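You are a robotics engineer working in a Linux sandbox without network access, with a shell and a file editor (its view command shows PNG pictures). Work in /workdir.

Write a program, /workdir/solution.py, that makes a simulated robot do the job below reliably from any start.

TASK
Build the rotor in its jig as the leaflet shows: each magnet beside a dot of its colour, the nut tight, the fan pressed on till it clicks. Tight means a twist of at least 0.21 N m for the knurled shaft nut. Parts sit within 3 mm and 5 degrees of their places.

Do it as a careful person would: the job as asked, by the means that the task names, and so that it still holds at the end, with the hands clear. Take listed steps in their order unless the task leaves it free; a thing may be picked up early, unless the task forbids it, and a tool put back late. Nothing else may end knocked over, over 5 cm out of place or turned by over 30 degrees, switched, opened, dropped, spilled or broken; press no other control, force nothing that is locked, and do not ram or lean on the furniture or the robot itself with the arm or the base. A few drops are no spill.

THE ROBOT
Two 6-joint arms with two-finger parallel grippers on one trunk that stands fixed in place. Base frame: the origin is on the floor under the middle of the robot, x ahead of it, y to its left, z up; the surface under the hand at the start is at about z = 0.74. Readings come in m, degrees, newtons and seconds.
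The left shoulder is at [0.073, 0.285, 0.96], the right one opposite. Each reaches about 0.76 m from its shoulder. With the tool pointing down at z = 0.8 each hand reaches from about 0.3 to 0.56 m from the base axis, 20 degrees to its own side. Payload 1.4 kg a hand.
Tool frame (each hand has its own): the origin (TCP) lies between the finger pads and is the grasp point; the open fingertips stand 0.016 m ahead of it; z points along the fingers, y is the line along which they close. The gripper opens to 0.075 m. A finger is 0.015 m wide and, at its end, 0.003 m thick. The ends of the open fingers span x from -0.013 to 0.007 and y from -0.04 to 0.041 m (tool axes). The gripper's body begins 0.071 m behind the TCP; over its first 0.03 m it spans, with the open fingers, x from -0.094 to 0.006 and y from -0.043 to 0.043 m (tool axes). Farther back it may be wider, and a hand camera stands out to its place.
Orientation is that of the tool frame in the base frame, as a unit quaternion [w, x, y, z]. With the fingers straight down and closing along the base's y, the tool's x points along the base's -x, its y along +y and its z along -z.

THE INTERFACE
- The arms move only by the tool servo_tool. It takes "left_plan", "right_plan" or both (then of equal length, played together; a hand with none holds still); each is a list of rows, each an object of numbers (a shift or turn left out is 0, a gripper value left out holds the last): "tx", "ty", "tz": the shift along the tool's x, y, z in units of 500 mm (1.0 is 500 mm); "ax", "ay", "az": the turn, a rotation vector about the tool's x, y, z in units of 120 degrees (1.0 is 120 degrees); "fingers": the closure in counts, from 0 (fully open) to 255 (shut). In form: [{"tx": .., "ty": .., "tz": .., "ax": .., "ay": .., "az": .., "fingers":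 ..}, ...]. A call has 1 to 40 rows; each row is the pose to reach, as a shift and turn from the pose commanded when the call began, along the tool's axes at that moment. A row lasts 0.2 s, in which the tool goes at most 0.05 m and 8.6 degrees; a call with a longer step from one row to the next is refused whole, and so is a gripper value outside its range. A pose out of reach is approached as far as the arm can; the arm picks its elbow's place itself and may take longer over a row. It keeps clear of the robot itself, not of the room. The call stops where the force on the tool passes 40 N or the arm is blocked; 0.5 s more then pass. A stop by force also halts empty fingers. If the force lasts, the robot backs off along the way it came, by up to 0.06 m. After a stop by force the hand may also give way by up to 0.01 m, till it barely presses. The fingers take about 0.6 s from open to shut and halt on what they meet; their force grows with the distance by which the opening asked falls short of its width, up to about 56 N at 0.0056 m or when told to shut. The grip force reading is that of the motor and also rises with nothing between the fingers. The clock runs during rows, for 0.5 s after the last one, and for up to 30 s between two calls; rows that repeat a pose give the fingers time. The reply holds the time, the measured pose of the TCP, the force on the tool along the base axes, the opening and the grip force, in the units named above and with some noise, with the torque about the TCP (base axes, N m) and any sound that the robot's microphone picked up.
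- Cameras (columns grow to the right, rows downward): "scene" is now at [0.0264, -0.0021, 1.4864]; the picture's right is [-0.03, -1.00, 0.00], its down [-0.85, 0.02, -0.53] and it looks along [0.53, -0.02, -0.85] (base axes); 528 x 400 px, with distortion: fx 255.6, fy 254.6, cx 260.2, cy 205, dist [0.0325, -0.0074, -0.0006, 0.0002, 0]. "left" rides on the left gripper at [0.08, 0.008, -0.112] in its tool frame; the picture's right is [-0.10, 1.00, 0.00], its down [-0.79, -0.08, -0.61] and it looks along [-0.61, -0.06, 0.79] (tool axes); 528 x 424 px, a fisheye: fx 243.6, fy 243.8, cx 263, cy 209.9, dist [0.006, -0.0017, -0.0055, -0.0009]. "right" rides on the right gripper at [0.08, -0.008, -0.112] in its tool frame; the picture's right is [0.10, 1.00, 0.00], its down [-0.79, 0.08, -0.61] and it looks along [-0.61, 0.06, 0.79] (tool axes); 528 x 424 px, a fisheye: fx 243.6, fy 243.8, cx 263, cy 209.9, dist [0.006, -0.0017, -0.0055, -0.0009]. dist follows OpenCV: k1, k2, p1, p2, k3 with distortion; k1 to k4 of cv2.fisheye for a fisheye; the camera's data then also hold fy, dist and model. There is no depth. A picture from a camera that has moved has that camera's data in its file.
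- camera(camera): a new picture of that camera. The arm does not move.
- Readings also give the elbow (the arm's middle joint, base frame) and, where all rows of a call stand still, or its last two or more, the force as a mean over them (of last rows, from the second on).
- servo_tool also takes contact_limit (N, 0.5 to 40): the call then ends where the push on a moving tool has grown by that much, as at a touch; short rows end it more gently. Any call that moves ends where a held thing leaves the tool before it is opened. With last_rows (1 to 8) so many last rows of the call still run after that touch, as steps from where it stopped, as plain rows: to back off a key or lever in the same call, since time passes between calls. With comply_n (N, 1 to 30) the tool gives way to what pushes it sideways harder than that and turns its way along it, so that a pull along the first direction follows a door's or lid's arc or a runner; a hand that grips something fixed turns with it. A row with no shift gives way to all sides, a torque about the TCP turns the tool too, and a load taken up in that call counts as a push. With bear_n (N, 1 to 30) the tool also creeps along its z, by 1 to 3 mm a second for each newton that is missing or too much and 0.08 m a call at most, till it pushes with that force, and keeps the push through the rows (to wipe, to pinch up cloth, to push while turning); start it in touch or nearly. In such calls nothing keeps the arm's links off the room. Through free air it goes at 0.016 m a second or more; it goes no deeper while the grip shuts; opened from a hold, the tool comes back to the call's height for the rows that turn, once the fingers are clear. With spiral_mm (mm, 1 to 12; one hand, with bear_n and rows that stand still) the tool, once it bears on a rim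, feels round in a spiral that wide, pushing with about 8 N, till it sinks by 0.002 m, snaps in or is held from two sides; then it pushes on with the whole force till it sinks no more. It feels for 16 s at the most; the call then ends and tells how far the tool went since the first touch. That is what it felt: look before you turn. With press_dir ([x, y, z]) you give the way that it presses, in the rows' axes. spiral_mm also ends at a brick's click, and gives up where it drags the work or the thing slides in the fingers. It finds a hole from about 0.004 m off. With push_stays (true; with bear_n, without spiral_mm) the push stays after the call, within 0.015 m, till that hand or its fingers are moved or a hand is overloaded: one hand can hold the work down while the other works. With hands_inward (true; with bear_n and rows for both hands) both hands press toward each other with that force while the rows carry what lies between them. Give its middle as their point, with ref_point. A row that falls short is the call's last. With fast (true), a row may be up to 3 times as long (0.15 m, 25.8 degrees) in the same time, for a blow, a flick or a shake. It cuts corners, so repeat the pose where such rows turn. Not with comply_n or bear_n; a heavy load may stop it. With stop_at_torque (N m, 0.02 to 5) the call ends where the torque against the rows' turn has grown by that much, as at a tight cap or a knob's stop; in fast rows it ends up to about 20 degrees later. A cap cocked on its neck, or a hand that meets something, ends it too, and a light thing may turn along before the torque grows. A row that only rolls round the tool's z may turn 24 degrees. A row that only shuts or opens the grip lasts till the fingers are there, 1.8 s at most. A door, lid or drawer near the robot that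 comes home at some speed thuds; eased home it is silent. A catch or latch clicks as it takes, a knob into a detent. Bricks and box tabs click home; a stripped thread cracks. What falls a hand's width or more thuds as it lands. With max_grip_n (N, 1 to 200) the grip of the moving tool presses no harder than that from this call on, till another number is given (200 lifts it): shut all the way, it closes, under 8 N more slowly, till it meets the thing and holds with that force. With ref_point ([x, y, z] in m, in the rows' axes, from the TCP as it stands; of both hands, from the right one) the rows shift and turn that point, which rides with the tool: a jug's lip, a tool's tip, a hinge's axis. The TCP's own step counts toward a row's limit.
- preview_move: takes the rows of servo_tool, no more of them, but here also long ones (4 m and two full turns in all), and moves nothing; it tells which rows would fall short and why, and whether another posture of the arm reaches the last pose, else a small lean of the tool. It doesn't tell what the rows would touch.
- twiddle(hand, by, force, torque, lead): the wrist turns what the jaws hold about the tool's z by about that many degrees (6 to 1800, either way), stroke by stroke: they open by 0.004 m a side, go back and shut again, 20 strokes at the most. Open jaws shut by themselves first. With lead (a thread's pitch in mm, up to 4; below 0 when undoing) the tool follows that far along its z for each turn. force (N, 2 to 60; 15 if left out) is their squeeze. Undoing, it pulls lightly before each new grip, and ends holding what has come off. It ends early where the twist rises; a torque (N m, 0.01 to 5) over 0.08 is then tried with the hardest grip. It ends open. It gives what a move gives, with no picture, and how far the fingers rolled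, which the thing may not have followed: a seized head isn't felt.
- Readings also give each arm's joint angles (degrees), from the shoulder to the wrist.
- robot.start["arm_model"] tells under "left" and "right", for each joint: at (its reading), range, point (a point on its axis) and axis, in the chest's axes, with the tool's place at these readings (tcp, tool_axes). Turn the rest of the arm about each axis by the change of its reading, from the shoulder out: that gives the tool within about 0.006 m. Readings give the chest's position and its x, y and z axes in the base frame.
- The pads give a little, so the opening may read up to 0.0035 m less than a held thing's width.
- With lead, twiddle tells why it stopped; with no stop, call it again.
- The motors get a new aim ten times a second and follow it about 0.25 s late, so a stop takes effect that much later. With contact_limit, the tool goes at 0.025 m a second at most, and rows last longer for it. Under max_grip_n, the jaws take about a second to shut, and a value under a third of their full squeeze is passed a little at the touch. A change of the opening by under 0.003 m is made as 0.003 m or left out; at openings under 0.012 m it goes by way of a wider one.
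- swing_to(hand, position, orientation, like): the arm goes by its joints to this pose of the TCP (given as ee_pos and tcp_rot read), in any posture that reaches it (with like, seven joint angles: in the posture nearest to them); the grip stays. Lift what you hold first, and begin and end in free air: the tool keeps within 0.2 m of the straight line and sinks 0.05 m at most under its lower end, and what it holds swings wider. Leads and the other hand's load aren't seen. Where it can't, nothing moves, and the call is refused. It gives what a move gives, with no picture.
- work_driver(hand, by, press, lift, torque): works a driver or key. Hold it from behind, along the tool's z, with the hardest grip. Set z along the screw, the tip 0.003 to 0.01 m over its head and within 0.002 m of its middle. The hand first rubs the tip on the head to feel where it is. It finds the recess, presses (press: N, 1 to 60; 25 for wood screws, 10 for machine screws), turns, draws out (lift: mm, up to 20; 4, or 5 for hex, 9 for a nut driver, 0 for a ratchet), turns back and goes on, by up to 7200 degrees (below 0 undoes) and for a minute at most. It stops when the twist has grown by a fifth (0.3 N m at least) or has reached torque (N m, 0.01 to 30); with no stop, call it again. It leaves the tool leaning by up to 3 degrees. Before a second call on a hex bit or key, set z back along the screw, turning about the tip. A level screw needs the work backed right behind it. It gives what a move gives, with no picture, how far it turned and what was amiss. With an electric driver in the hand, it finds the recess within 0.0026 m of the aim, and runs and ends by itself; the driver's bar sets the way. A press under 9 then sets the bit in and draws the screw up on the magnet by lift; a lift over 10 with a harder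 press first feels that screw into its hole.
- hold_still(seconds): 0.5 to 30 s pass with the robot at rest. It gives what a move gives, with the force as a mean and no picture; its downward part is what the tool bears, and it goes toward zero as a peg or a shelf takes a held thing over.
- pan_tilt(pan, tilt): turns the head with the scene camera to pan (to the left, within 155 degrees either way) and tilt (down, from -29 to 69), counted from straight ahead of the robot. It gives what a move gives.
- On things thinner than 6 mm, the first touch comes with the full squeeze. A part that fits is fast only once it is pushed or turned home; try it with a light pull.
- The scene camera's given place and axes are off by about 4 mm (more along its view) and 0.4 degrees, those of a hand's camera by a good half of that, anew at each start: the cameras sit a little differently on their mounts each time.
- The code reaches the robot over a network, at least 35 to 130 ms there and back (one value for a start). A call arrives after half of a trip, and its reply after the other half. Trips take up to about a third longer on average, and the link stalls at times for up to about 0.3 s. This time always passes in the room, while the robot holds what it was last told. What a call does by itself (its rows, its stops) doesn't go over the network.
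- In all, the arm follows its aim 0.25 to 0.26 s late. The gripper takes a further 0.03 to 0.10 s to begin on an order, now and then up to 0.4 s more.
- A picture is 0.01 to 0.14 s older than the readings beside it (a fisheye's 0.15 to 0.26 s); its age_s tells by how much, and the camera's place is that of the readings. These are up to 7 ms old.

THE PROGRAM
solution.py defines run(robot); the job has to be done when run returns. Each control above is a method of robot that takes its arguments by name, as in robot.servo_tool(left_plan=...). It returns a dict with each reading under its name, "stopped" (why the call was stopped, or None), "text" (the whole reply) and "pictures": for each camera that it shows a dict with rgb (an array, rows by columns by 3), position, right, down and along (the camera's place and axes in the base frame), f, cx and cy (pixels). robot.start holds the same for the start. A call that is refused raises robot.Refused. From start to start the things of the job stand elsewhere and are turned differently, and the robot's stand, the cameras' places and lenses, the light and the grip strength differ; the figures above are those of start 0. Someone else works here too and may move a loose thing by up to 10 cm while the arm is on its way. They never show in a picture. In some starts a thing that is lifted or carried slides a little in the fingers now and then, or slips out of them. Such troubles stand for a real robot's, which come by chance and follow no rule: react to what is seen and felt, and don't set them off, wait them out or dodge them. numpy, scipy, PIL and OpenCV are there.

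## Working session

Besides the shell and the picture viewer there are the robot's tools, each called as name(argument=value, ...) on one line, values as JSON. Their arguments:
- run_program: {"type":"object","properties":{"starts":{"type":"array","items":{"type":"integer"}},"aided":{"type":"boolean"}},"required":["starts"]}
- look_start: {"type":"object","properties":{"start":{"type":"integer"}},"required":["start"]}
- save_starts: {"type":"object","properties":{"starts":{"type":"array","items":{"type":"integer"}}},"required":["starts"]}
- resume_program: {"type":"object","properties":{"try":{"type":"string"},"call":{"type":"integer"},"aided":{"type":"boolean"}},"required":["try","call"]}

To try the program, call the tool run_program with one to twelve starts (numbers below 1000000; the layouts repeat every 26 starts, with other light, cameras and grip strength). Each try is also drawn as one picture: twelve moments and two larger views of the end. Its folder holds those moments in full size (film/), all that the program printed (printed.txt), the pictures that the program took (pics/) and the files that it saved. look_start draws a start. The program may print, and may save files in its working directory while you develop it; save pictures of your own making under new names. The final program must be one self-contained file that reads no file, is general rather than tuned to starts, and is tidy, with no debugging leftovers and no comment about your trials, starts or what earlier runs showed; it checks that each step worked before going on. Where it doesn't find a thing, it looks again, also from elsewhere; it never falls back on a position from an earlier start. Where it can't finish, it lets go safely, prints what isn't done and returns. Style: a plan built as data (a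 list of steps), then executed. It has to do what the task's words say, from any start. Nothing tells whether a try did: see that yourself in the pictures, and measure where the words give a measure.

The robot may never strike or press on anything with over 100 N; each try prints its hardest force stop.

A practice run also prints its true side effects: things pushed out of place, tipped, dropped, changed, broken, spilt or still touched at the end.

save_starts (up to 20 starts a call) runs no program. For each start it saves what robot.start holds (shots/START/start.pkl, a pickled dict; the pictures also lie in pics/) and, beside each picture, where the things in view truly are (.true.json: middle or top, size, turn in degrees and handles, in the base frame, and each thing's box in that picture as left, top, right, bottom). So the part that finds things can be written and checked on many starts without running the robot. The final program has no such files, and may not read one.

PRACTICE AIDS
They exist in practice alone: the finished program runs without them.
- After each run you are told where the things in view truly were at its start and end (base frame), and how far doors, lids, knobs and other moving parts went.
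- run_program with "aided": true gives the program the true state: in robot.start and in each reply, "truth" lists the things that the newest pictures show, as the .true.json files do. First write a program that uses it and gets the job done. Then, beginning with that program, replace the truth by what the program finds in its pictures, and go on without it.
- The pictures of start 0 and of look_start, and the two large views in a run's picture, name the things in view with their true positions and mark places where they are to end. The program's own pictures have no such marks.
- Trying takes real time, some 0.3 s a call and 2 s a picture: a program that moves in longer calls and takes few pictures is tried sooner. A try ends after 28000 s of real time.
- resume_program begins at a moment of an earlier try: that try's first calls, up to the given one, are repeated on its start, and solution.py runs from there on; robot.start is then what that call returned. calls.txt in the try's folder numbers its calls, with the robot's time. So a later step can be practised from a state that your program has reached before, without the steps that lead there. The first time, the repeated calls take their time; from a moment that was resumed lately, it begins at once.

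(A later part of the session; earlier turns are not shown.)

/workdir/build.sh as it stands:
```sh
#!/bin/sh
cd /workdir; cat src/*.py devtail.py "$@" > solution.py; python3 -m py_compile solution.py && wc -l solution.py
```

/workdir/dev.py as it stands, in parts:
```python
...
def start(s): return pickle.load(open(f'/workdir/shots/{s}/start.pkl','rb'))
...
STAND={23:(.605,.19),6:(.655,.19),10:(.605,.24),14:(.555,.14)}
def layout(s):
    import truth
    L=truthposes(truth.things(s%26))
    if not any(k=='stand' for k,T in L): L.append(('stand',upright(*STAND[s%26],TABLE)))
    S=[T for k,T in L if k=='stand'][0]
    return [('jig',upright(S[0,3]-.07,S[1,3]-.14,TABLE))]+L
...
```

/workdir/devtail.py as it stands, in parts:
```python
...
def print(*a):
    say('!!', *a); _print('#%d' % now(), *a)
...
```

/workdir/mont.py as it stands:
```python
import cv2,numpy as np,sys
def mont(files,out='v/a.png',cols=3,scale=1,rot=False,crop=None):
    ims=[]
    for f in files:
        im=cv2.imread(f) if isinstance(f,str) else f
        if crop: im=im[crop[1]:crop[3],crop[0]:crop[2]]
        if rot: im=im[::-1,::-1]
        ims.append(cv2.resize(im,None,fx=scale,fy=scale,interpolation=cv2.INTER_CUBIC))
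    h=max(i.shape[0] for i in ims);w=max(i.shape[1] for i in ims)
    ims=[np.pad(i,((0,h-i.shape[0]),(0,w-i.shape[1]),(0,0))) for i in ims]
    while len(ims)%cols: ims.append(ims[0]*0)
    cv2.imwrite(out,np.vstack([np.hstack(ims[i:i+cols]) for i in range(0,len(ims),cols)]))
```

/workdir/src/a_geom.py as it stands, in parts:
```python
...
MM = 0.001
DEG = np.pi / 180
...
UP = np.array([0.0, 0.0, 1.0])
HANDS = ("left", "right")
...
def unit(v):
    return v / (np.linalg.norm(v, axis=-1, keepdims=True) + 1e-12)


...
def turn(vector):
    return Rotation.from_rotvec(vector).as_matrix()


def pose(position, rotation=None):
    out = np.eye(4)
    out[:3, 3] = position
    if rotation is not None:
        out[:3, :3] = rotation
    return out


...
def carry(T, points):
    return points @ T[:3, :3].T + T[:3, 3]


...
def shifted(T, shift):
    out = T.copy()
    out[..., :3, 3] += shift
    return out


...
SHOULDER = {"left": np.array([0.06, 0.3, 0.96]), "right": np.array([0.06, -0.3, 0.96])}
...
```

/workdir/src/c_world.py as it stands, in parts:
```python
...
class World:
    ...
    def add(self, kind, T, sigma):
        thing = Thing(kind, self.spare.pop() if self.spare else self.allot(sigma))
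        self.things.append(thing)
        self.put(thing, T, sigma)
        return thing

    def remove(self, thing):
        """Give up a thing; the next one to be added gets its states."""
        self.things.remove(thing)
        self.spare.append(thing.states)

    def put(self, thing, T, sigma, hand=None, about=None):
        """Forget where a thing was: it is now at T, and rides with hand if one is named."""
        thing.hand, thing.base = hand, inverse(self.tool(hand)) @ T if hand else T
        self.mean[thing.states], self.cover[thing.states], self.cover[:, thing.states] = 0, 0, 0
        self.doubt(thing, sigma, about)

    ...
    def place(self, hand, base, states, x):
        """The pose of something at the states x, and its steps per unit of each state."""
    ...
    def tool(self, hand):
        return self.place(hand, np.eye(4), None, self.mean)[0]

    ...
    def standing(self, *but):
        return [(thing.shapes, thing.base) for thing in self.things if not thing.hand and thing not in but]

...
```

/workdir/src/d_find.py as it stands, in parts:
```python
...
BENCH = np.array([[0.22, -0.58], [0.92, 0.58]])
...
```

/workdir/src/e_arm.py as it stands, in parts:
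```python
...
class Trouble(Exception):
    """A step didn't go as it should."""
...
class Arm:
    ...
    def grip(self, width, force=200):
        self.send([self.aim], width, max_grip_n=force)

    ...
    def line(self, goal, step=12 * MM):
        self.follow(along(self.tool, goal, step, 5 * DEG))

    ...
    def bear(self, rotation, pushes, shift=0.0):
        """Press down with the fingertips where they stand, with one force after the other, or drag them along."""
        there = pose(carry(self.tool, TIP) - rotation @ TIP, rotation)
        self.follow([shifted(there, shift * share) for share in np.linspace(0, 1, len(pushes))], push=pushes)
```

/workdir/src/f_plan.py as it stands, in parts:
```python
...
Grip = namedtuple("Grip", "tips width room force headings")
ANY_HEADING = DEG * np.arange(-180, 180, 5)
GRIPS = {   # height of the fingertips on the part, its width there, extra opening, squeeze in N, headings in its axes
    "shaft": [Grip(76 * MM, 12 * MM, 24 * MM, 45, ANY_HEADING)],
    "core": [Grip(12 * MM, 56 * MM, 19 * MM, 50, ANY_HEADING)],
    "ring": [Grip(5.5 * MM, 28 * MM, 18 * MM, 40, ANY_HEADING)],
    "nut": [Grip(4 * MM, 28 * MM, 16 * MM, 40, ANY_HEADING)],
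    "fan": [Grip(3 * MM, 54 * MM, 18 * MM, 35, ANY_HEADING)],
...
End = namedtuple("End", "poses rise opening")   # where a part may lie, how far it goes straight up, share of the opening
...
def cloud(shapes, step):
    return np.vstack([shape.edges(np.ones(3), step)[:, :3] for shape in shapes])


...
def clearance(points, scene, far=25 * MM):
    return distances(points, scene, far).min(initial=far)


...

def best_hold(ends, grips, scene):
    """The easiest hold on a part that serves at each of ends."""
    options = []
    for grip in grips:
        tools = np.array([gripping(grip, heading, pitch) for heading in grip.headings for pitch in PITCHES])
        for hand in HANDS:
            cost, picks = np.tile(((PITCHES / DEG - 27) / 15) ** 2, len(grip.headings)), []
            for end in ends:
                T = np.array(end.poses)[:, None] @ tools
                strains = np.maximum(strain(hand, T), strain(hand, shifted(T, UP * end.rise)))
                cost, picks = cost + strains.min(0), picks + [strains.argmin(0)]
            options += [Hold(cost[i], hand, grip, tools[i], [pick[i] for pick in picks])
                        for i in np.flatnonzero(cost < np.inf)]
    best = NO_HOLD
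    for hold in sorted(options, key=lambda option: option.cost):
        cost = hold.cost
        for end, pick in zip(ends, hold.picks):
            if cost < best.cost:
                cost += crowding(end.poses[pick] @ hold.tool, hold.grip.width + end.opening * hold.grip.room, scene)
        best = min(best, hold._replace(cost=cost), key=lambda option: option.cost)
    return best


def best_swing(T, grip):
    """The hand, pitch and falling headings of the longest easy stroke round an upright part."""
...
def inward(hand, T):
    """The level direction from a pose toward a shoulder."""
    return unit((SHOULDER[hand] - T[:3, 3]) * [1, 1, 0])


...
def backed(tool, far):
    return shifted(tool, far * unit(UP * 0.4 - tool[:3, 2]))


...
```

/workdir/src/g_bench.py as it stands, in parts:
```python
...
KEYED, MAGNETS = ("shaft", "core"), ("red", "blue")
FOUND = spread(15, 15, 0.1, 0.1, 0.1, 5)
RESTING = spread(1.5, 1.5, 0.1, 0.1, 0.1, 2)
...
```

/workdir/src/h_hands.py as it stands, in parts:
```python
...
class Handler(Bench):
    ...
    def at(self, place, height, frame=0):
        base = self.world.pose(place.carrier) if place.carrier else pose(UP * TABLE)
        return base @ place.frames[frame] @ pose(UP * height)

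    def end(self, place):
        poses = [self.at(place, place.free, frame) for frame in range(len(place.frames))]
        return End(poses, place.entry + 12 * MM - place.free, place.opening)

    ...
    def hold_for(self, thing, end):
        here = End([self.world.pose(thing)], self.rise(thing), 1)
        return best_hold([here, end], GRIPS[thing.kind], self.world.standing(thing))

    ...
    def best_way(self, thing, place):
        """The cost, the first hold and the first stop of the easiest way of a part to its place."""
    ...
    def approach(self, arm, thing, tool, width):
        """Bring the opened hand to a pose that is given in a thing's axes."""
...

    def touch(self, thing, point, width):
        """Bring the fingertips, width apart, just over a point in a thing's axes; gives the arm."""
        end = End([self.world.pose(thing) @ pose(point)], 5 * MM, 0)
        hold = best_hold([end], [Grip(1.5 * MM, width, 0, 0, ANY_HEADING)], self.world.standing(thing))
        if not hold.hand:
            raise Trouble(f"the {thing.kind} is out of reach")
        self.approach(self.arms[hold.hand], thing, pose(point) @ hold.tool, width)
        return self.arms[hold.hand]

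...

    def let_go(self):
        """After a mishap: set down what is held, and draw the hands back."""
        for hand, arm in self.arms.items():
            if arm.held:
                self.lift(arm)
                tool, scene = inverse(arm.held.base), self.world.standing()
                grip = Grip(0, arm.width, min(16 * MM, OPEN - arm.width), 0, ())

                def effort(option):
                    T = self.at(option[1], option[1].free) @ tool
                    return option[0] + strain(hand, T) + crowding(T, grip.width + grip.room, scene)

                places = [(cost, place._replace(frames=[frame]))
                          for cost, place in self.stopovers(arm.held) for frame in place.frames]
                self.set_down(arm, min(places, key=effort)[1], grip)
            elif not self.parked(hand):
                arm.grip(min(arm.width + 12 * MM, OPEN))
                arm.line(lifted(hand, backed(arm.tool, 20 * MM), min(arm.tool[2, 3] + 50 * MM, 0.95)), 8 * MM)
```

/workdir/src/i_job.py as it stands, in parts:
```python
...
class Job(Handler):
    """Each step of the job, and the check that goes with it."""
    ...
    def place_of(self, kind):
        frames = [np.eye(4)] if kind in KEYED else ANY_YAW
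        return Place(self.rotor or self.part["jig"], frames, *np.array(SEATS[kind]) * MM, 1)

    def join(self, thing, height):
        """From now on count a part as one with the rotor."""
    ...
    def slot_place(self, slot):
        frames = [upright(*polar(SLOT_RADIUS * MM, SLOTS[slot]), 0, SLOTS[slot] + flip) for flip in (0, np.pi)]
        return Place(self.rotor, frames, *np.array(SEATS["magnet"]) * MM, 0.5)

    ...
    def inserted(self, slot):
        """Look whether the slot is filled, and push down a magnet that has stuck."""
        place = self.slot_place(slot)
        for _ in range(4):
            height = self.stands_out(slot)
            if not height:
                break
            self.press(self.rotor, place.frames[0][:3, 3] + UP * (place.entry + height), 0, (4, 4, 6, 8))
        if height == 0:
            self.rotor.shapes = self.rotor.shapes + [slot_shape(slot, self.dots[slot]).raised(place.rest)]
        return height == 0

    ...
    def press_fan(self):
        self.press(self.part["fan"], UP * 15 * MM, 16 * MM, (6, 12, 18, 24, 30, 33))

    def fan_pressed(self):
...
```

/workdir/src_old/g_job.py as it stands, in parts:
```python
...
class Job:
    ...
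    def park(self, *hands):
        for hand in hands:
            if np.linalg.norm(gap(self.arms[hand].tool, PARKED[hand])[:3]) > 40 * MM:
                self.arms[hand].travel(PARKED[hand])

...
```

```bash
cd /workdir && cat > t21.py <<'E'
from dev import *
class FR:
    Refused=Exception
    def __init__(s,st): s.start=st
def hd(h,T): T=T@h.tool;return round(np.arctan2(-T[0,1],T[1,1])/DEG)
def ds(h,T): return f"{h.hand[0]}{'f' if h.grip.width<.006 else ''}{h.cost:.0f}(p{round(np.arccos(-h.tool[2,2])/DEG)},{hd(h,T)})"
for s in [int(a) for a in sys.argv[1:]] or range(26):
    if s==23: continue
    job=Job(FR(start(s)));w=job.world;t0=time.time();out=[];tmax=0
    for k,T in layout(s):
        t=w.add(k,T,RESTING)
        if k in MAGNETS: job.magnets.append(t)
        else: job.part[k]=t
    def bring(t,place):
        global tmax
        for _ in range(4):
            t1=time.time();c,h,stop=job.best_way(t,place);tmax=max(tmax,time.time()-t1)
            if c==np.inf:
                T=w.pose(t);hand=min(HANDS,key=lambda hand: np.linalg.norm(T[:3,3]-SHOULDER[hand]));top=max((s for s in t.shapes if not s.paint),key=lambda s:s.middle[2])
                hh=best_hold([End([pose(T[:3,3]+.65*top.radius*inward(hand,T)+UP*top.high)],5*MM,0)],[Grip(1.5*MM,0,0,0,ANY_HEADING)],w.standing(t))
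                out.append('DRAG '+(ds(hh,np.eye(4)) if hh.hand else 'NONE'));w.put(t,shifted(T,.06*inward(hand,T)),RESTING);continue
            T=job.at(stop,stop.rest,h.picks[1]);w.put(t,T,RESTING);out.append(ds(h,T)+('' if stop is place else '>>STAND' if stop.carrier else '>>BENCH'))
            if stop is place: return
        out.append('FAIL')
    for k in ('shaft','core'):
        out.append(k[:2]);bring(job.part[k],job.place_of(k));job.join(job.part[k],job.place_of(k).rest)
    for slot in range(6):
        p=job.slot_place(slot);m=min((m for m in job.magnets if m.kind==MAGNETS[(slot+s)%2]),key=lambda m:job.hold_for(m,job.end(p)).cost)
        bring(m,p);job.magnets.remove(m);w.remove(m)
    for k in ('ring','nut','fan'):
        out.append(k[:2]);bring(job.part[k],job.place_of(k))
        if k=='nut':
            h,p,hs=best_swing(w.pose(job.part[k]),GRIPS['nut'][0]);out.append('%s p%d %d'%(h[0],round(p/DEG),round((hs[0]-hs[-1])/DEG)))
        if k!='fan': job.join(job.part[k],100*MM if k=='nut' else job.place_of(k).rest)
    hh=best_hold([End([w.pose(job.part['fan'])@pose(UP*.015)],5*MM,0)],[Grip(1.5*MM,16*MM,0,0,ANY_HEADING)],w.standing(job.part['fan']));out.append(ds(hh,w.pose(job.part['fan'])))
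    print(s,'%.0f/%.0fs'%(tmax,time.time()-t0),*out,flush=True)
E
(python3 t21.py $(seq 0 12) > o1.txt 2>&1 & python3 t21.py $(seq 13 25) > o2.txt 2>&1; wait); cat o1.txt o2.txt
```

```text
0 1/3s sh r2(p42,30) co r1(p33,25) r3(p28,0) r3(p30,60) rf4(p38,30) r3(p30,0) r4(p30,60) rf5(p38,30) ri r3(p33,30) nu r0(p33,25) r p30 104 fa r1(p38,0) r4(p33,25)
1 1/4s sh l3(p45,-20) co r1(p35,30) r3(p30,0) r3(p30,60) rf4(p38,30) r3(p30,0) r3(p30,60) rf4(p38,30) ri r2(p40,15) nu r0(p33,25) r p30 104 fa DRAG rf10(p55,0) r3(p48,5) r4(p33,25)
2 1/4s sh l0(p30,-20) co l4(p48,10) l4(p30,0) lf3(p38,-30) lf4(p38,30) l4(p33,0) lf3(p38,-30) lf4(p38,30) ri l1(p30,-30) nu r2(p45,40) l p30 104 fa r2(p45,40) l4(p33,-25)
3 14/18s sh l1(p35,20)>>STAND l1(p38,10) co l2(p33,10) l4(p35,0) lf3(p38,-30) l4(p40,-60) l5(p43,0) r5(p43,60) lf5(p43,30) ri l1(p33,-35) nu r1(p40,35) l p30 104 fa r3(p48,10) l4(p35,-30)
4 2/5s sh l4(p50,-90) co l7(p33,45) l3(p33,0) lf4(p40,-30) rf5(p43,30) l4(p38,0) lf5(p45,-30) rf5(p45,30) ri l1(p33,-25) nu r20(p52,30) l p30 104 fa r3(p48,40) l4(p33,-25)
5 1/3s sh r1(p40,60) co r3(p38,85) r3(p30,0) r3(p30,60) rf5(p38,30) r3(p30,0) r3(p30,60) rf5(p38,30) ri r1(p33,25) nu r2(p40,5) r p30 104 fa r2(p40,0) r4(p33,25)
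6 0/2s sh l1(p38,-35) co l2(p43,-60) l4(p35,0) lf4(p38,-30) l5(p45,-60) l5(p43,0) lf4(p38,-30) lf5(p45,30) ri l2(p38,-30) nu r3(p48,35) l p45 104 fa r3(p48,35) l4(p40,-25)
7 2/4s sh l1(p33,-25) co l2(p40,-60) l5(p40,0) lf3(p38,-30) lf6(p47,30) l9(p55,0) lf6(p50,-30) lf5(p45,30) ri l1(p35,-20) nu l8(p50,-40) l p35 104 fa r5(p50,40) l4(p35,-20)
8 11/15s sh r2(p45,65)>>STAND r3(p45,90) co r4(p30,-35) r4(p25,0) r4(p28,60) rf4(p38,30) r4(p28,0) lf4(p38,-30) rf5(p35,30) ri r1(p30,25) nu r0(p30,25) r p30 104 fa r0(p30,25) r4(p33,15)
9 0/3s sh l1(p35,-30) co l1(p35,-40) r4(p33,0) lf3(p38,-30) rf4(p38,30) r4(p38,0) r4(p38,60) rf5(p38,30) ri l5(p48,-55) nu r1(p35,35) l p35 104 fa r1(p35,30) r4(p35,30)
10 1/4s sh l3(p33,45) co l1(p33,-25) l4(p33,0) lf3(p38,-30) lf4(p38,30) l5(p38,0) lf3(p38,-30) lf4(p40,30) ri l1(p30,-25) nu l7(p40,-50) l p30 104 fa r2(p48,35) l4(p33,-25)
11 1/4s sh l1(p30,-40) co l1(p33,-50) l3(p30,0) lf3(p38,-30) lf4(p38,30) lf4(p38,-90) lf4(p40,-30) lf4(p38,30) ri l1(p30,-25) nu r2(p40,45) l p30 104 fa r1(p40,45) l4(p33,-15)
12 1/3s sh l1(p33,30) co l4(p35,40) l3(p33,0) r5(p40,60) l3(p35,-60) l3(p33,0) r6(p48,60) l4(p40,-60) ri l1(p33,-30) nu r3(p45,45) l p30 104 fa r2(p45,40) l4(p33,-25)
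13 9/12s sh l8(p60,45)>>STAND l3(p48,20) co l1(p38,-55) r3(p33,0) r3(p33,60) rf5(p38,30) r4(p38,0) lf3(p38,-30) lf5(p43,30) ri r1(p35,30) nu r1(p35,30) l p35 104 fa r1(p38,35) l4(p35,-30)
14 1/4s sh l2(p33,25) co l3(p35,25) l3(p33,0) r3(p30,60) rf4(p38,30) r4(p30,0) lf3(p38,-30) l3(p33,-60) ri l1(p33,-35) nu r0(p33,35) l p30 104 fa r0(p33,35) l4(p33,-35)
15 0/3s sh l1(p35,-30) co l1(p35,-40) r3(p33,0) r3(p33,60) rf4(p38,30) l4(p40,0) lf4(p40,-30) rf4(p38,30) ri l1(p35,-35) nu r1(p38,30) l p35 104 fa r1(p35,30) r4(p35,30)
16 1/5s sh l2(p45,-50) co r3(p33,-35) r3(p30,0) r3(p30,60) rf5(p38,30) r3(p30,0) r4(p30,60) rf6(p35,30) ri r1(p33,25) nu r17(p52,-5) r p30 104 fa r1(p35,25) r4(p33,25)
17 0/3s sh r1(p35,30) co r3(p38,0) r4(p33,0) lf3(p38,-30) rf6(p38,30) r4(p38,0) lf4(p40,-30) rf5(p38,30) ri l1(p35,-30) nu r1(p40,50) l p35 104 fa r1(p35,30) l4(p35,-30)
18 15/42s sh l1(p38,15) co l4(p42,30) l3(p33,0) lf4(p38,-30) l4(p40,-60) l4(p38,0) lf9(p50,-30) l3(p35,-60) ri l2(p35,-15) nu DRAG rf9(p55,30) DRAG rf9(p52,50) DRAG NONE l11(p38,-25) l p35 104 fa l2(p45,-45) l4(p35,-20)
19 11/24s sh l3(p45,10)>>STAND l4(p50,10) co l21(p55,-85) l4(p40,0) lf4(p40,-30) rf4(p40,30) l6(p48,0) lf5(p45,-30) l4(p40,-60) ri l2(p43,-30) nu r5(p50,15) l p45 91 fa r2(p42,30) l5(p43,-30)
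20 11/14s sh l2(p43,-5)>>STAND r4(p50,85) co r1(p33,25) r3(p30,0) r3(p30,60) rf5(p38,30) r3(p33,0) r3(p33,60) rf5(p38,30) ri r1(p33,25) nu r1(p35,30) r p30 104 fa r1(p38,0) r4(p33,25)
21 1/4s sh l0(p30,-20) co r1(p40,45) l3(p30,0) r3(p35,60) l3(p30,-60) l3(p30,0) lf3(p38,-30) l3(p28,-60) ri l1(p30,-25) nu l1(p38,-55) l p30 104 fa r1(p40,45) l4(p33,-15)
22 12/15s sh l1(p38,10)>>STAND l1(p40,5) co l1(p35,-30) r4(p33,0) r3(p33,60) rf4(p38,30) r4(p38,0) r5(p38,60) rf4(p38,30) ri l1(p35,-30) nu r1(p35,30) l p35 104 fa r1(p35,30) l4(p35,-30)
24 1/3s sh r4(p48,85) co r3(p35,80) r3(p28,0) r3(p30,60) rf4(p38,30) r3(p30,0) r4(p30,60) rf4(p38,30) ri l3(p45,-40) nu r6(p25,30) r p30 104 fa r0(p33,25) r4(p33,25)
25 7/11s sh l10(p60,45) co l1(p33,-30) l3(p30,0) lf3(p38,-30) l4(p35,-60) l4(p35,0) lf3(p38,-30) l4(p33,-60) ri l1(p33,-30) nu r3(p48,20) l p30 104 fa r2(p43,35) l4(p35,-30)
```

```bash
cd /workdir && python3 - <<'E'
def sub(f,a,b):
    s=open(f).read();assert s.count(a)==1,(f,a,s.count(a));open(f,'w').write(s.replace(a,b))
sub('src/f_plan.py','def best_hold(ends, grips, scene):','def best_hold(ends, grips, scene, hands=HANDS):')
sub('src/f_plan.py','''        for hand in HANDS:
            cost, picks = np.tile''','''        for hand in hands:
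            cost, picks = np.tile''')
s=open('src/h_hands.py').read()
a=s.index('    def touch(');b=s.index('    def let_go(')
s=s[:a]+'''    def tips_on(self, thing, point, width, hands=HANDS):
        """The easiest hold that has the fingertips, width apart, just over a point in a thing's axes."""
        end = End([self.world.pose(thing) @ pose(point)], 5 * MM, 0)
        hold = best_hold([end], [Grip(1.5 * MM, width, 0, 0, ANY_HEADING)], self.world.standing(thing), hands)
        return hold._replace(tool=pose(point) @ hold.tool) if hold.hand else hold

    def press(self, thing, hold, pushes, shift=None):
        """Press on a thing with the fingertips, ever harder till it snaps; or press and draw it along by shift."""
        if not hold.hand:
            raise Trouble(f"the {thing.kind} is out of reach")
        arm, last = self.arms[hold.hand], 0
        self.approach(arm, thing, hold.tool, hold.grip.width)
        rotation = arm.tool[:3, :3]
        for push in pushes:
            arm.bear(rotation, np.linspace(last, push, 4))
            last = push
            if self.rig.snapped:
                break
        if shift is not None:
            arm.bear(rotation, np.full(12, last), shift)
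        arm.bear(rotation, np.linspace(last, 0, 4))
        arm.line(backed(arm.tool, 50 * MM), 6 * MM)

    def drag(self, thing):
        """Slide a part that is too far away to grip toward an arm, with the fingertips on its top."""
        T, top = self.world.pose(thing), max((s for s in thing.shapes if not s.paint), key=lambda s: s.middle[2])
        points, scene, options = carry(T, cloud(thing.shapes, 4 * MM)), self.world.standing(thing), []
        for hand in HANDS:
            way = max((turn(UP * angle * DEG) @ inward(hand, T) * 55 * MM for angle in (0, 20, -20, 40, -40)),
                      key=lambda way: min(clearance(points + way * share, scene, 15 * MM) for share in (0.5, 1)))
            point = 0.65 * top.radius * unit(way) @ T[:3, :3] + UP * top.high
            options.append((self.tips_on(thing, point, 0, [hand]), way))
        hold, way = min(options, key=lambda option: option[0].cost)
        self.press(thing, hold, (4, 8), way)
        self.world.put(thing, shifted(T, way), FOUND)

'''+s[b:]
open('src/h_hands.py','w').write(s)
sub('src/i_job.py','''            self.press(self.rotor, place.frames[0][:3, 3] + UP * (place.entry + height), 0, (4, 4, 6, 8))
''','''            top = place.frames[0][:3, 3] + UP * (place.entry + height)
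            self.press(self.rotor, self.tips_on(self.rotor, top, 0), (4, 4, 6, 8))
''')
sub('src/i_job.py','''        self.press(self.part["fan"], UP * 15 * MM, 16 * MM, (6, 12, 18, 24, 30, 33))
''','''        fan = self.part["fan"]
        self.press(fan, self.tips_on(fan, UP * 15 * MM, 16 * MM), (6, 12, 18, 24, 30, 33))
''')
E
./build.sh
```

```text
1761 solution.py
```

run_program(starts=[9,0], aided=true)

```text
start 9: the program ran to its end; ended at 306 s after 194 calls; force stops 0; side effects: none; picture: runs/031_start9/film.png
truly, at the start (base frame, m): collared shaft middle [0.519, 0.345, 0.797], turned -77.0 degrees; slotted core middle [0.424, 0.107, 0.756], turned -126.0 degrees; brass end ring middle [0.643, 0.009, 0.747], turned -53.0 degrees; red magnet middle [0.394, -0.132, 0.761], turned -84.0 degrees; blue magnet middle [0.399, -0.179, 0.761], turned -84.0 degrees; red magnet middle [0.404, -0.225, 0.761], turned -84.0 degrees; blue magnet middle [0.442, -0.127, 0.761], turned -84.0 degrees; red magnet middle [0.447, -0.174, 0.761], turned -84.0 degrees; blue magnet middle [0.452, -0.22, 0.761], turned -84.0 degrees; knurled shaft nut middle [0.51, -0.173, 0.746], turned -123.0 degrees; cooling fan middle [0.57, -0.314, 0.747], turned 54.0 degrees; shaft holder middle [0.605, 0.14, 0.754], turned -90.0 degrees; magnet holder middle [0.423, -0.176, 0.747], turned -84.0 degrees
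truly, at the end (base frame, m): collared shaft middle [0.373, 0.046, 0.76], turned -105.0 degrees; slotted core middle [0.424, 0.107, 0.756], turned -126.0 degrees; brass end ring middle [0.643, 0.009, 0.747], turned -53.0 degrees; red magnet middle [0.394, -0.132, 0.761], turned -84.0 degrees; blue magnet middle [0.399, -0.179, 0.761], turned -84.0 degrees; red magnet middle [0.404, -0.225, 0.761], turned -84.0 degrees; blue magnet middle [0.442, -0.127, 0.761], turned -84.0 degrees; red magnet middle [0.447, -0.174, 0.761], turned -84.0 degrees; blue magnet middle [0.452, -0.22, 0.761], turned -84.0 degrees; knurled shaft nut middle [0.51, -0.173, 0.746], turned -123.0 degrees; cooling fan middle [0.57, -0.314, 0.747], turned 54.0 degrees; magnet holder middle [0.423, -0.176, 0.747], turned -84.0 degrees
#109 set the shaft into the jig: the shaft can't be found
#136 set the shaft into the jig: the shaft can't be found
#161 set the shaft into the jig: the shaft can't be found
#188 set the shaft into the jig: the shaft can't be found
#194 NOT DONE set the shaft into the jig

start 0: the program ran to its end; ended at 1103 s after 722 calls; force stops 0; side effects: none; picture: runs/031_start0/film.png
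truly, at the start (base frame, m): collared shaft middle [0.423, 0.203, 0.797], turned -64.0 degrees; slotted core middle [0.344, 0.042, 0.756], turned -101.0 degrees; brass end ring middle [0.614, -0.154, 0.747], turned -115.0 degrees; red magnet middle [0.402, -0.17, 0.761], turned -71.0 degrees; blue magnet middle [0.417, -0.215, 0.761], turned -71.0 degrees; red magnet middle [0.432, -0.259, 0.761], turned -71.0 degrees; blue magnet middle [0.447, -0.155, 0.761], turned -71.0 degrees; red magnet middle [0.462, -0.199, 0.761], turned -71.0 degrees; blue magnet middle [0.477, -0.244, 0.761], turned -71.0 degrees; knurled shaft nut middle [0.589, -0.225, 0.746], turned 67.0 degrees; cooling fan middle [0.665, -0.308, 0.747], turned -167.0 degrees; magnet holder middle [0.439, -0.207, 0.747], turned -71.0 degrees; shaft holder middle [0.605, 0.04, 0.754], turned -90.0 degrees
truly, at the end (base frame, m): collared shaft middle [0.535, -0.1, 0.814], turned -99.0 degrees; slotted core middle [0.535, -0.1, 0.811], turned -99.0 degrees; brass end ring middle [0.535, -0.1, 0.833], turned -139.0 degrees; red magnet middle [0.548, -0.084, 0.811], turned -39.0 degrees; blue magnet middle [0.528, -0.081, 0.811], turned 22.0 degrees; red magnet middle [0.542, -0.119, 0.811], turned 22.0 degrees; blue magnet middle [0.555, -0.103, 0.811], turned -99.0 degrees; red magnet middle [0.515, -0.097, 0.811], turned -99.0 degrees; blue magnet middle [0.522, -0.116, 0.811], turned -39.0 degrees; knurled shaft nut middle [0.535, -0.1, 0.846], turned 83.0 degrees; cooling fan middle [0.665, -0.308, 0.747], turned -167.0 degrees; magnet holder middle [0.442, -0.206, 0.747], turned -74.0 degrees
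#143 put a magnet into slot 2: the blue isn't where it was
#236 put a magnet into slot 4: the blue isn't where it was
#331 put a magnet into slot 6: the blue isn't where it was
#583 screw the nut tight: stopped in row 4 (right hand): the held thing left the tool; the commanded pose is now the measured one
#617 screw the nut tight: stopped in row 4 (right hand): the held thing left the tool; the commanded pose is now the measured one
#649 screw the nut tight: stopped in row 5 (right hand): the held thing left the tool; the commanded pose is now the measured one
#675 screw the nut tight: stopped in row 4 (right hand): the held thing left the tool; the commanded pose is now the measured one
#715 screw the nut tight: stopped in row 5 (right hand): the held thing left the tool; the commanded pose is now the measured one
#722 NOT DONE screw the nut tight
```

```bash
cd /workdir; cut -c1-190 runs/031_start9/trace.txt | head -90
```

```text
==== step 0 find the jig and the parts call 0 t 0.0 real 16:13:00
 #7 look s  ho100 ji84 st100 co70 sh88 ri59 nu100
 #9 look l [ 3.6 -4.2 -0.8] ji84 st100 co81 sh75
 #11 look l [-0.7  2.6  1.1] ho98 ji93 st100 co75 ri96 nu92
 #14 look r [ 2.4 -8.9 -0.6] ho100 ji88 fa94 co87 nu96
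 #16 look r [-2.7  1.1  0.9] ho100 ji92 st85 fa100 co90 ri88 nu94
 #18 look r [-0.3 -2.6  1.8] ho100 ji87 st96 co83 ri91 nu97
==== step 1 set the shaft into the jig call 18 t 29.2 real 16:13:26
 #22 look l [-0.5  0.2  2.9] ji93 st94 sh83 ri97
located shaft (519.7 340.5 -0.0) tilt 0.0,0.0 yaw 12.0 TRUE (519 345 0) tilt 0 yaw 13 
way shaft 0.5 left cost 0.5 w12 pitch 35 direct
 #23 servo_tool l 200 F [0.8, 0.4, 0.9] M [-0.02, -0.05, -0.03] w 36.0 g 0.0 []
 #25 look l [-0.9  0.3  0.6] ji93 st87 co82 sh71
 #27 look l [0.3 2.1 0.1] ji90 st81 co77 sh63 ri85
 #28 settle 1 [ 0.  -0.1 -0.1] bias [-0. -0. -0.]
 #29 look l [ 0.2  0.4 -0. ] ji91 st81 co79 sh59 ri85
 #30 servo_tool l 45 F [-2.2, 0.4, 0.6] M [0.01, -0.02, 0.0] w 13.0 g 37.1 []
attached shaft (520.2 341.3 0.1) tilt -0.0,-0.0 yaw 13.6 TRUE (519 346 0) tilt 0 yaw 13
 #34 look l [-1.1  0.1 -3.7] ho97 ji79 st90 fa94 sh64 ri91 nu96 held shaft [ 0.2 -0.4  0.4 -0.2  0.   0.3]
 #36 settle 2 [0.4 0.7 0.8] bias [ 0.5 -0.3  0.7]
 #37 look l [-0.   1.1 -1. ] ho96 ji76 st98 fa100 sh55 ri92 nu93 held shaft [-0.6  0.4 -0.1  0.2  0.4  0.3]
 #39 settle 2 [ 0.7 -0.4  0.9] bias [ 0.7 -0.3  1.2]
 #41 look l [ 0.2 -0.4  0.8] ho96 ji76 st97 fa90 sh40 ri90 nu93 held shaft [ 0.  0. -0.  0.  0.  0.]
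   feel 33.5 (0, 0, 0) -> [ 5.9 -4.  37.5] F [0.7, -0.1, 3.1] TRUE (536 -1 33) tilt 7 yaw 0
 #43 look l [-0.9  0.1 -2. ] ho96 ji75 st100 fa100 sh42 ri94 nu93 held shaft [-0.  0. -0.  0.  0.  0.]
 #43 look l [ 0.  -0.1 -0.1] ho96 ji77 st100 fa100 sh73 ri91 nu93 held shaft [-8.4  5.4  0.8  4.5  6.7  0.1]
 #45 settle 2 [-0.1 -0.3 -0.1] bias [ 1.1 -0.6  1. ]
 #46 look l [-0.7 -0.1 -0.4] ho98 ji75 st98 fa95 sh41 ri91 nu93 held shaft [-0.  0. -0.  0.  0.  0.]
 #46 look l [0. 0. 0.] ho98 ji78 st98 fa95 sh70 ri91 nu93 held shaft [-6.4  4.9  0.3  4.   5.2  0.9]
 #47 settle 1 [ 0.1  0.2 -0.2] bias [ 1.  -0.6  0.9]
 #49 look l [ 0.2  0.3 -0. ] ho97 ji77 st90 fa90 sh23 ri96 nu88 held shaft [-0.  0.  0.  0.  0. -0.]
   feel 33.5 (0, 0, 0) -> [ 5.7 -3.8 37.7] F [-0.5, 0.4, 1.2] TRUE (535 1 33) tilt 9 yaw -1
 #51 look l [-0.9  0.2 -2.1] ho98 ji78 st89 fa95 sh23 ri97 nu96 held shaft [ 0. -0.  0. -0. -0.  0.]
 #51 look l [ 0.  -0.1 -0.1] ho98 ji82 st89 fa95 sh76 ri97 nu93 held shaft [-11.7   7.9   1.9   5.9   8.7   0.4]
 #53 settle 2 [-0.1 -0.1  0.6] bias [ 1.  -0.3  0.9]
 #54 look l [-0.8  0.  -1.1] ho100 ji76 st97 fa90 sh14 ri97 nu100 held shaft [-0.  0.  0. -0. -0. -0.]
 #54 look l [-0.  0. -0.] ho97 ji80 st97 fa90 sh46 ri97 nu100 held shaft [-10.7   8.    1.1   7.    9.1  -1.8]
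 #58 settle 4 [-0.9  0.2 -0.7] bias [0.2 0.  0.4]
 #59 look l [-0.6  0.3 -1.7] ho97 ji61 fa87 sh16 ri97 nu94 held shaft [ 0. -0.  0. -0. -0.  0.]
 #59 look l [ 0.  -0.  -0.1] ho97 ji61 fa81 sh22 ri97 nu94 held shaft [ 0. -0.  0. -0. -0. -0.]
 #59 look l [ 0. -0. -0.] ho97 ji58 fa81 sh20 ri97 nu94 held shaft [-0. -0.  0. -0. -0. -0.]
 #60 settle 1 [0.1 0.2 0.8] bias [0.2 0.1 0.7]
 #62 look l [0.3 0.  0.7] ho97 ji66 fa100 sh38 ri97 nu88 held shaft [-0.  0.  0.  0. -0. -0.]
   feel 33.5 (-1.3, 0, 0) -> [ 2.7 -1.1 38.3] F [-1.5, 0.9, 2.3] TRUE (531 5 31) tilt 13 yaw 1
 #64 look l [0.5 0.2 0.9] ho97 ji55 fa84 sh23 ri96 nu91 held shaft [-0.  0. -0.  0.  0. -0.]
   feel 28.5 (-1.3, 0, 0) -> [ 6.  -3.3 38. ] F [0.2, -0.4, 2.5] TRUE (533 4 30) tilt 15 yaw 1
 #66 look l [-0.1  1.5 -2.4] ho97 ji63 st100 fa94 sh25 ri96 nu91 held shaft [ 0. -0.  0. -0. -0.  0.]
 #66 look l [ 0.  0. -0.] ho97 ji64 st100 fa94 sh19 ri96 nu91 held shaft [ 0. -0.  0. -0. -0. -0.]
 #66 look l [ 0.  0. -0.] ho97 ji63 st100 fa94 sh24 ri96 nu91 held shaft [ 0. -0.  0. -0. -0. -0.]
 #67 settle 1 [0.7 0.  1.1] bias [0.3 0.1 1. ]
 #68 look l [0.4 0.  0.8] ho97 ji65 fa94 sh29 ri95 nu97 held shaft [ 0. -0. -0.  0.  0.  0.]
 #68 look l [-0.  0.  0.] ho97 ji66 fa84 sh26 ri96 nu97 held shaft [-0.  0. -0.  0.  0.  0.]
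 #68 look l [-0.  0.  0.] ho97 ji65 fa84 sh24 ri96 nu97 held shaft [-0.  0.  0.  0.  0.  0.]
 #68 settle 0 [ 0.1 -0.   0.9] bias [0.3 0.1 1. ]
 #70 look l [-0.2 -0.9  0.5] ho97 ji58 fa92 sh26 ri97 nu91 held shaft [ 0. -0. -0. -0. -0.  0.]
   feel 33.5 (1.3, 0, 0) -> [ 3.  -2.  36.7] F [-0.4, 0.5, 0.2] TRUE (531 4 28) tilt 18 yaw 0
 #72 look l [-0.6 -0.4 -1.7] ho97 ji66 st100 fa100 sh30 ri96 nu97 held shaft [ 0. -0.  0. -0. -0.  0.]
 #72 look l [ 0.  -0.1 -0. ] ho97 ji66 st100 fa100 sh29 ri96 nu97 held shaft [ 0. -0.  0. -0. -0. -0.]
 #72 look l [-0. -0. -0.] ho97 ji65 st100 fa100 sh23 ri96 nu97 held shaft [ 0. -0.  0. -0. -0.  0.]
 #76 settle 4 [ 0.1 -0.3 -0.1] bias [ 0.9 -0.3  2.2]
 #78 look l [-0.1  0.5  0.6] ho100 ji56 st85 fa81 sh21 ri93 nu88 held shaft [-0.  0. -0.  0.  0. -0.]
   feel 33.5 (0, 1.2, 4) -> [-0.8  2.5 31. ] F [-0.4, -0.5, 0.4] TRUE (528 8 22) tilt 20 yaw 3
 #80 look l [ 0.1  0.1 -0.3] ho100 ji58 st81 fa90 sh37 ri89 nu75 held shaft [-0.  0.  0.  0. -0.  0.]
   feel 28.5 (0, 1.2, 4) -> [-0.7  2.4 25.2] F [-0.1, 1.6, -0.2] TRUE (528 8 16) tilt 22 yaw 3
 #82 look l [-0.   0.7 -0.3] ho100 ji58 st84 sh29 ri84 nu60 held shaft [-0.  0. -0.  0.  0.  0.]
   feel 20.0 (0, 0, 4) -> [-0.8  2.6 16.4] F [-1.9, 1.0, 0.8] TRUE (527 8 6) tilt 25 yaw 2
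 #84 servo_tool l 200 F [-0.9, 0.1, -0.1] M [0.02, 0.06, 0.01] w 35.7 g 0.1 []
 #86 servo_tool l 200 F [0.3, 0.8, -2.4] M [-0.04, -0.03, -0.04] w 74.8 g 0.1 []
 #88 look l [ 0.4 -0.6  0.1] ho97 ji77 st100 fa94 sh15 ri95 nu93
rests shaft False (-0.7 2.6 16.5) tilt 0.4,-0.4 yaw 4.3 TRUE (373 46 -31) tilt 106 yaw -15
 #90 look l [ 0.9  0.4 -0.3] ho98 ji75 st100 co73 sh12 ri94 nu96
 #96 look l [-0.6 -0.  -0.4] ho100 ji75 st100 co65 sh8 ri89 nu91
 #98 look l [ 0.2 -0.1 -0.1] ji85 st97 co86 sh11
 #100 look l [0.2 0.1 0.5] ho100 ji88 st100 co72 sh10 ri90 nu96
 #102 look l [ 1.1 -0.   1.5] ji89 st93 co83
 #105 look r [-0.2 -0.2 -0.5] ho100 ji84 fa94 co90 sh30 nu96
 #107 look r [-0.6  0.2 -0.1] ho100 ji90 st95 fa94 co88 sh13 ri86 nu94
 #109 look r [0.  1.3 1. ] ho98 ji90 fa84 nu96
!! set the shaft into the jig: the shaft can't be found
 #110 servo_tool r 200 F [-3.9, 1.0, -0.9] M [0.0, -0.01, 0.02] w 75.1 g 0.1 []
 #113 look r [ 0.1 -1.6  0.2] ji89 st89 co84 sh7 ri89 nu90
rests shaft False (-134.8 43.6 -0.1) tilt -0.0,-0.2 yaw 0.6 TRUE (373 46 -31) tilt 106 yaw -15
 #115 look r [ 0.9 -1.9 -1.1] ji81 st94 co78 sh5 ri90
 #121 look l [-0.8  0.2 -0.4] ho100 ji78 st100 co63 sh8 ri92 nu92
 #123 look l [ 0.1  0.1 -0.1] ji79 st97 co86 sh14
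 #125 look l [-0.4  1.6 -0.8] ho98 ji75 st96 co65 sh9 ri96
 #127 look l [ 0.4  1.4 -0.3] ho100 ji90 st100 co72 sh10 ri92 nu96
 #129 look l [ 1.  -0.2  1.6] ji90 st94 co85
 #132 look r [ 0.   0.  -0.3] ho97 ji85 fa100 co89 sh20 nu92
 #134 look r [-0.4  0.3  0.1] ho100 ji92 st91 fa100 co88 sh15 ri88 nu97
```

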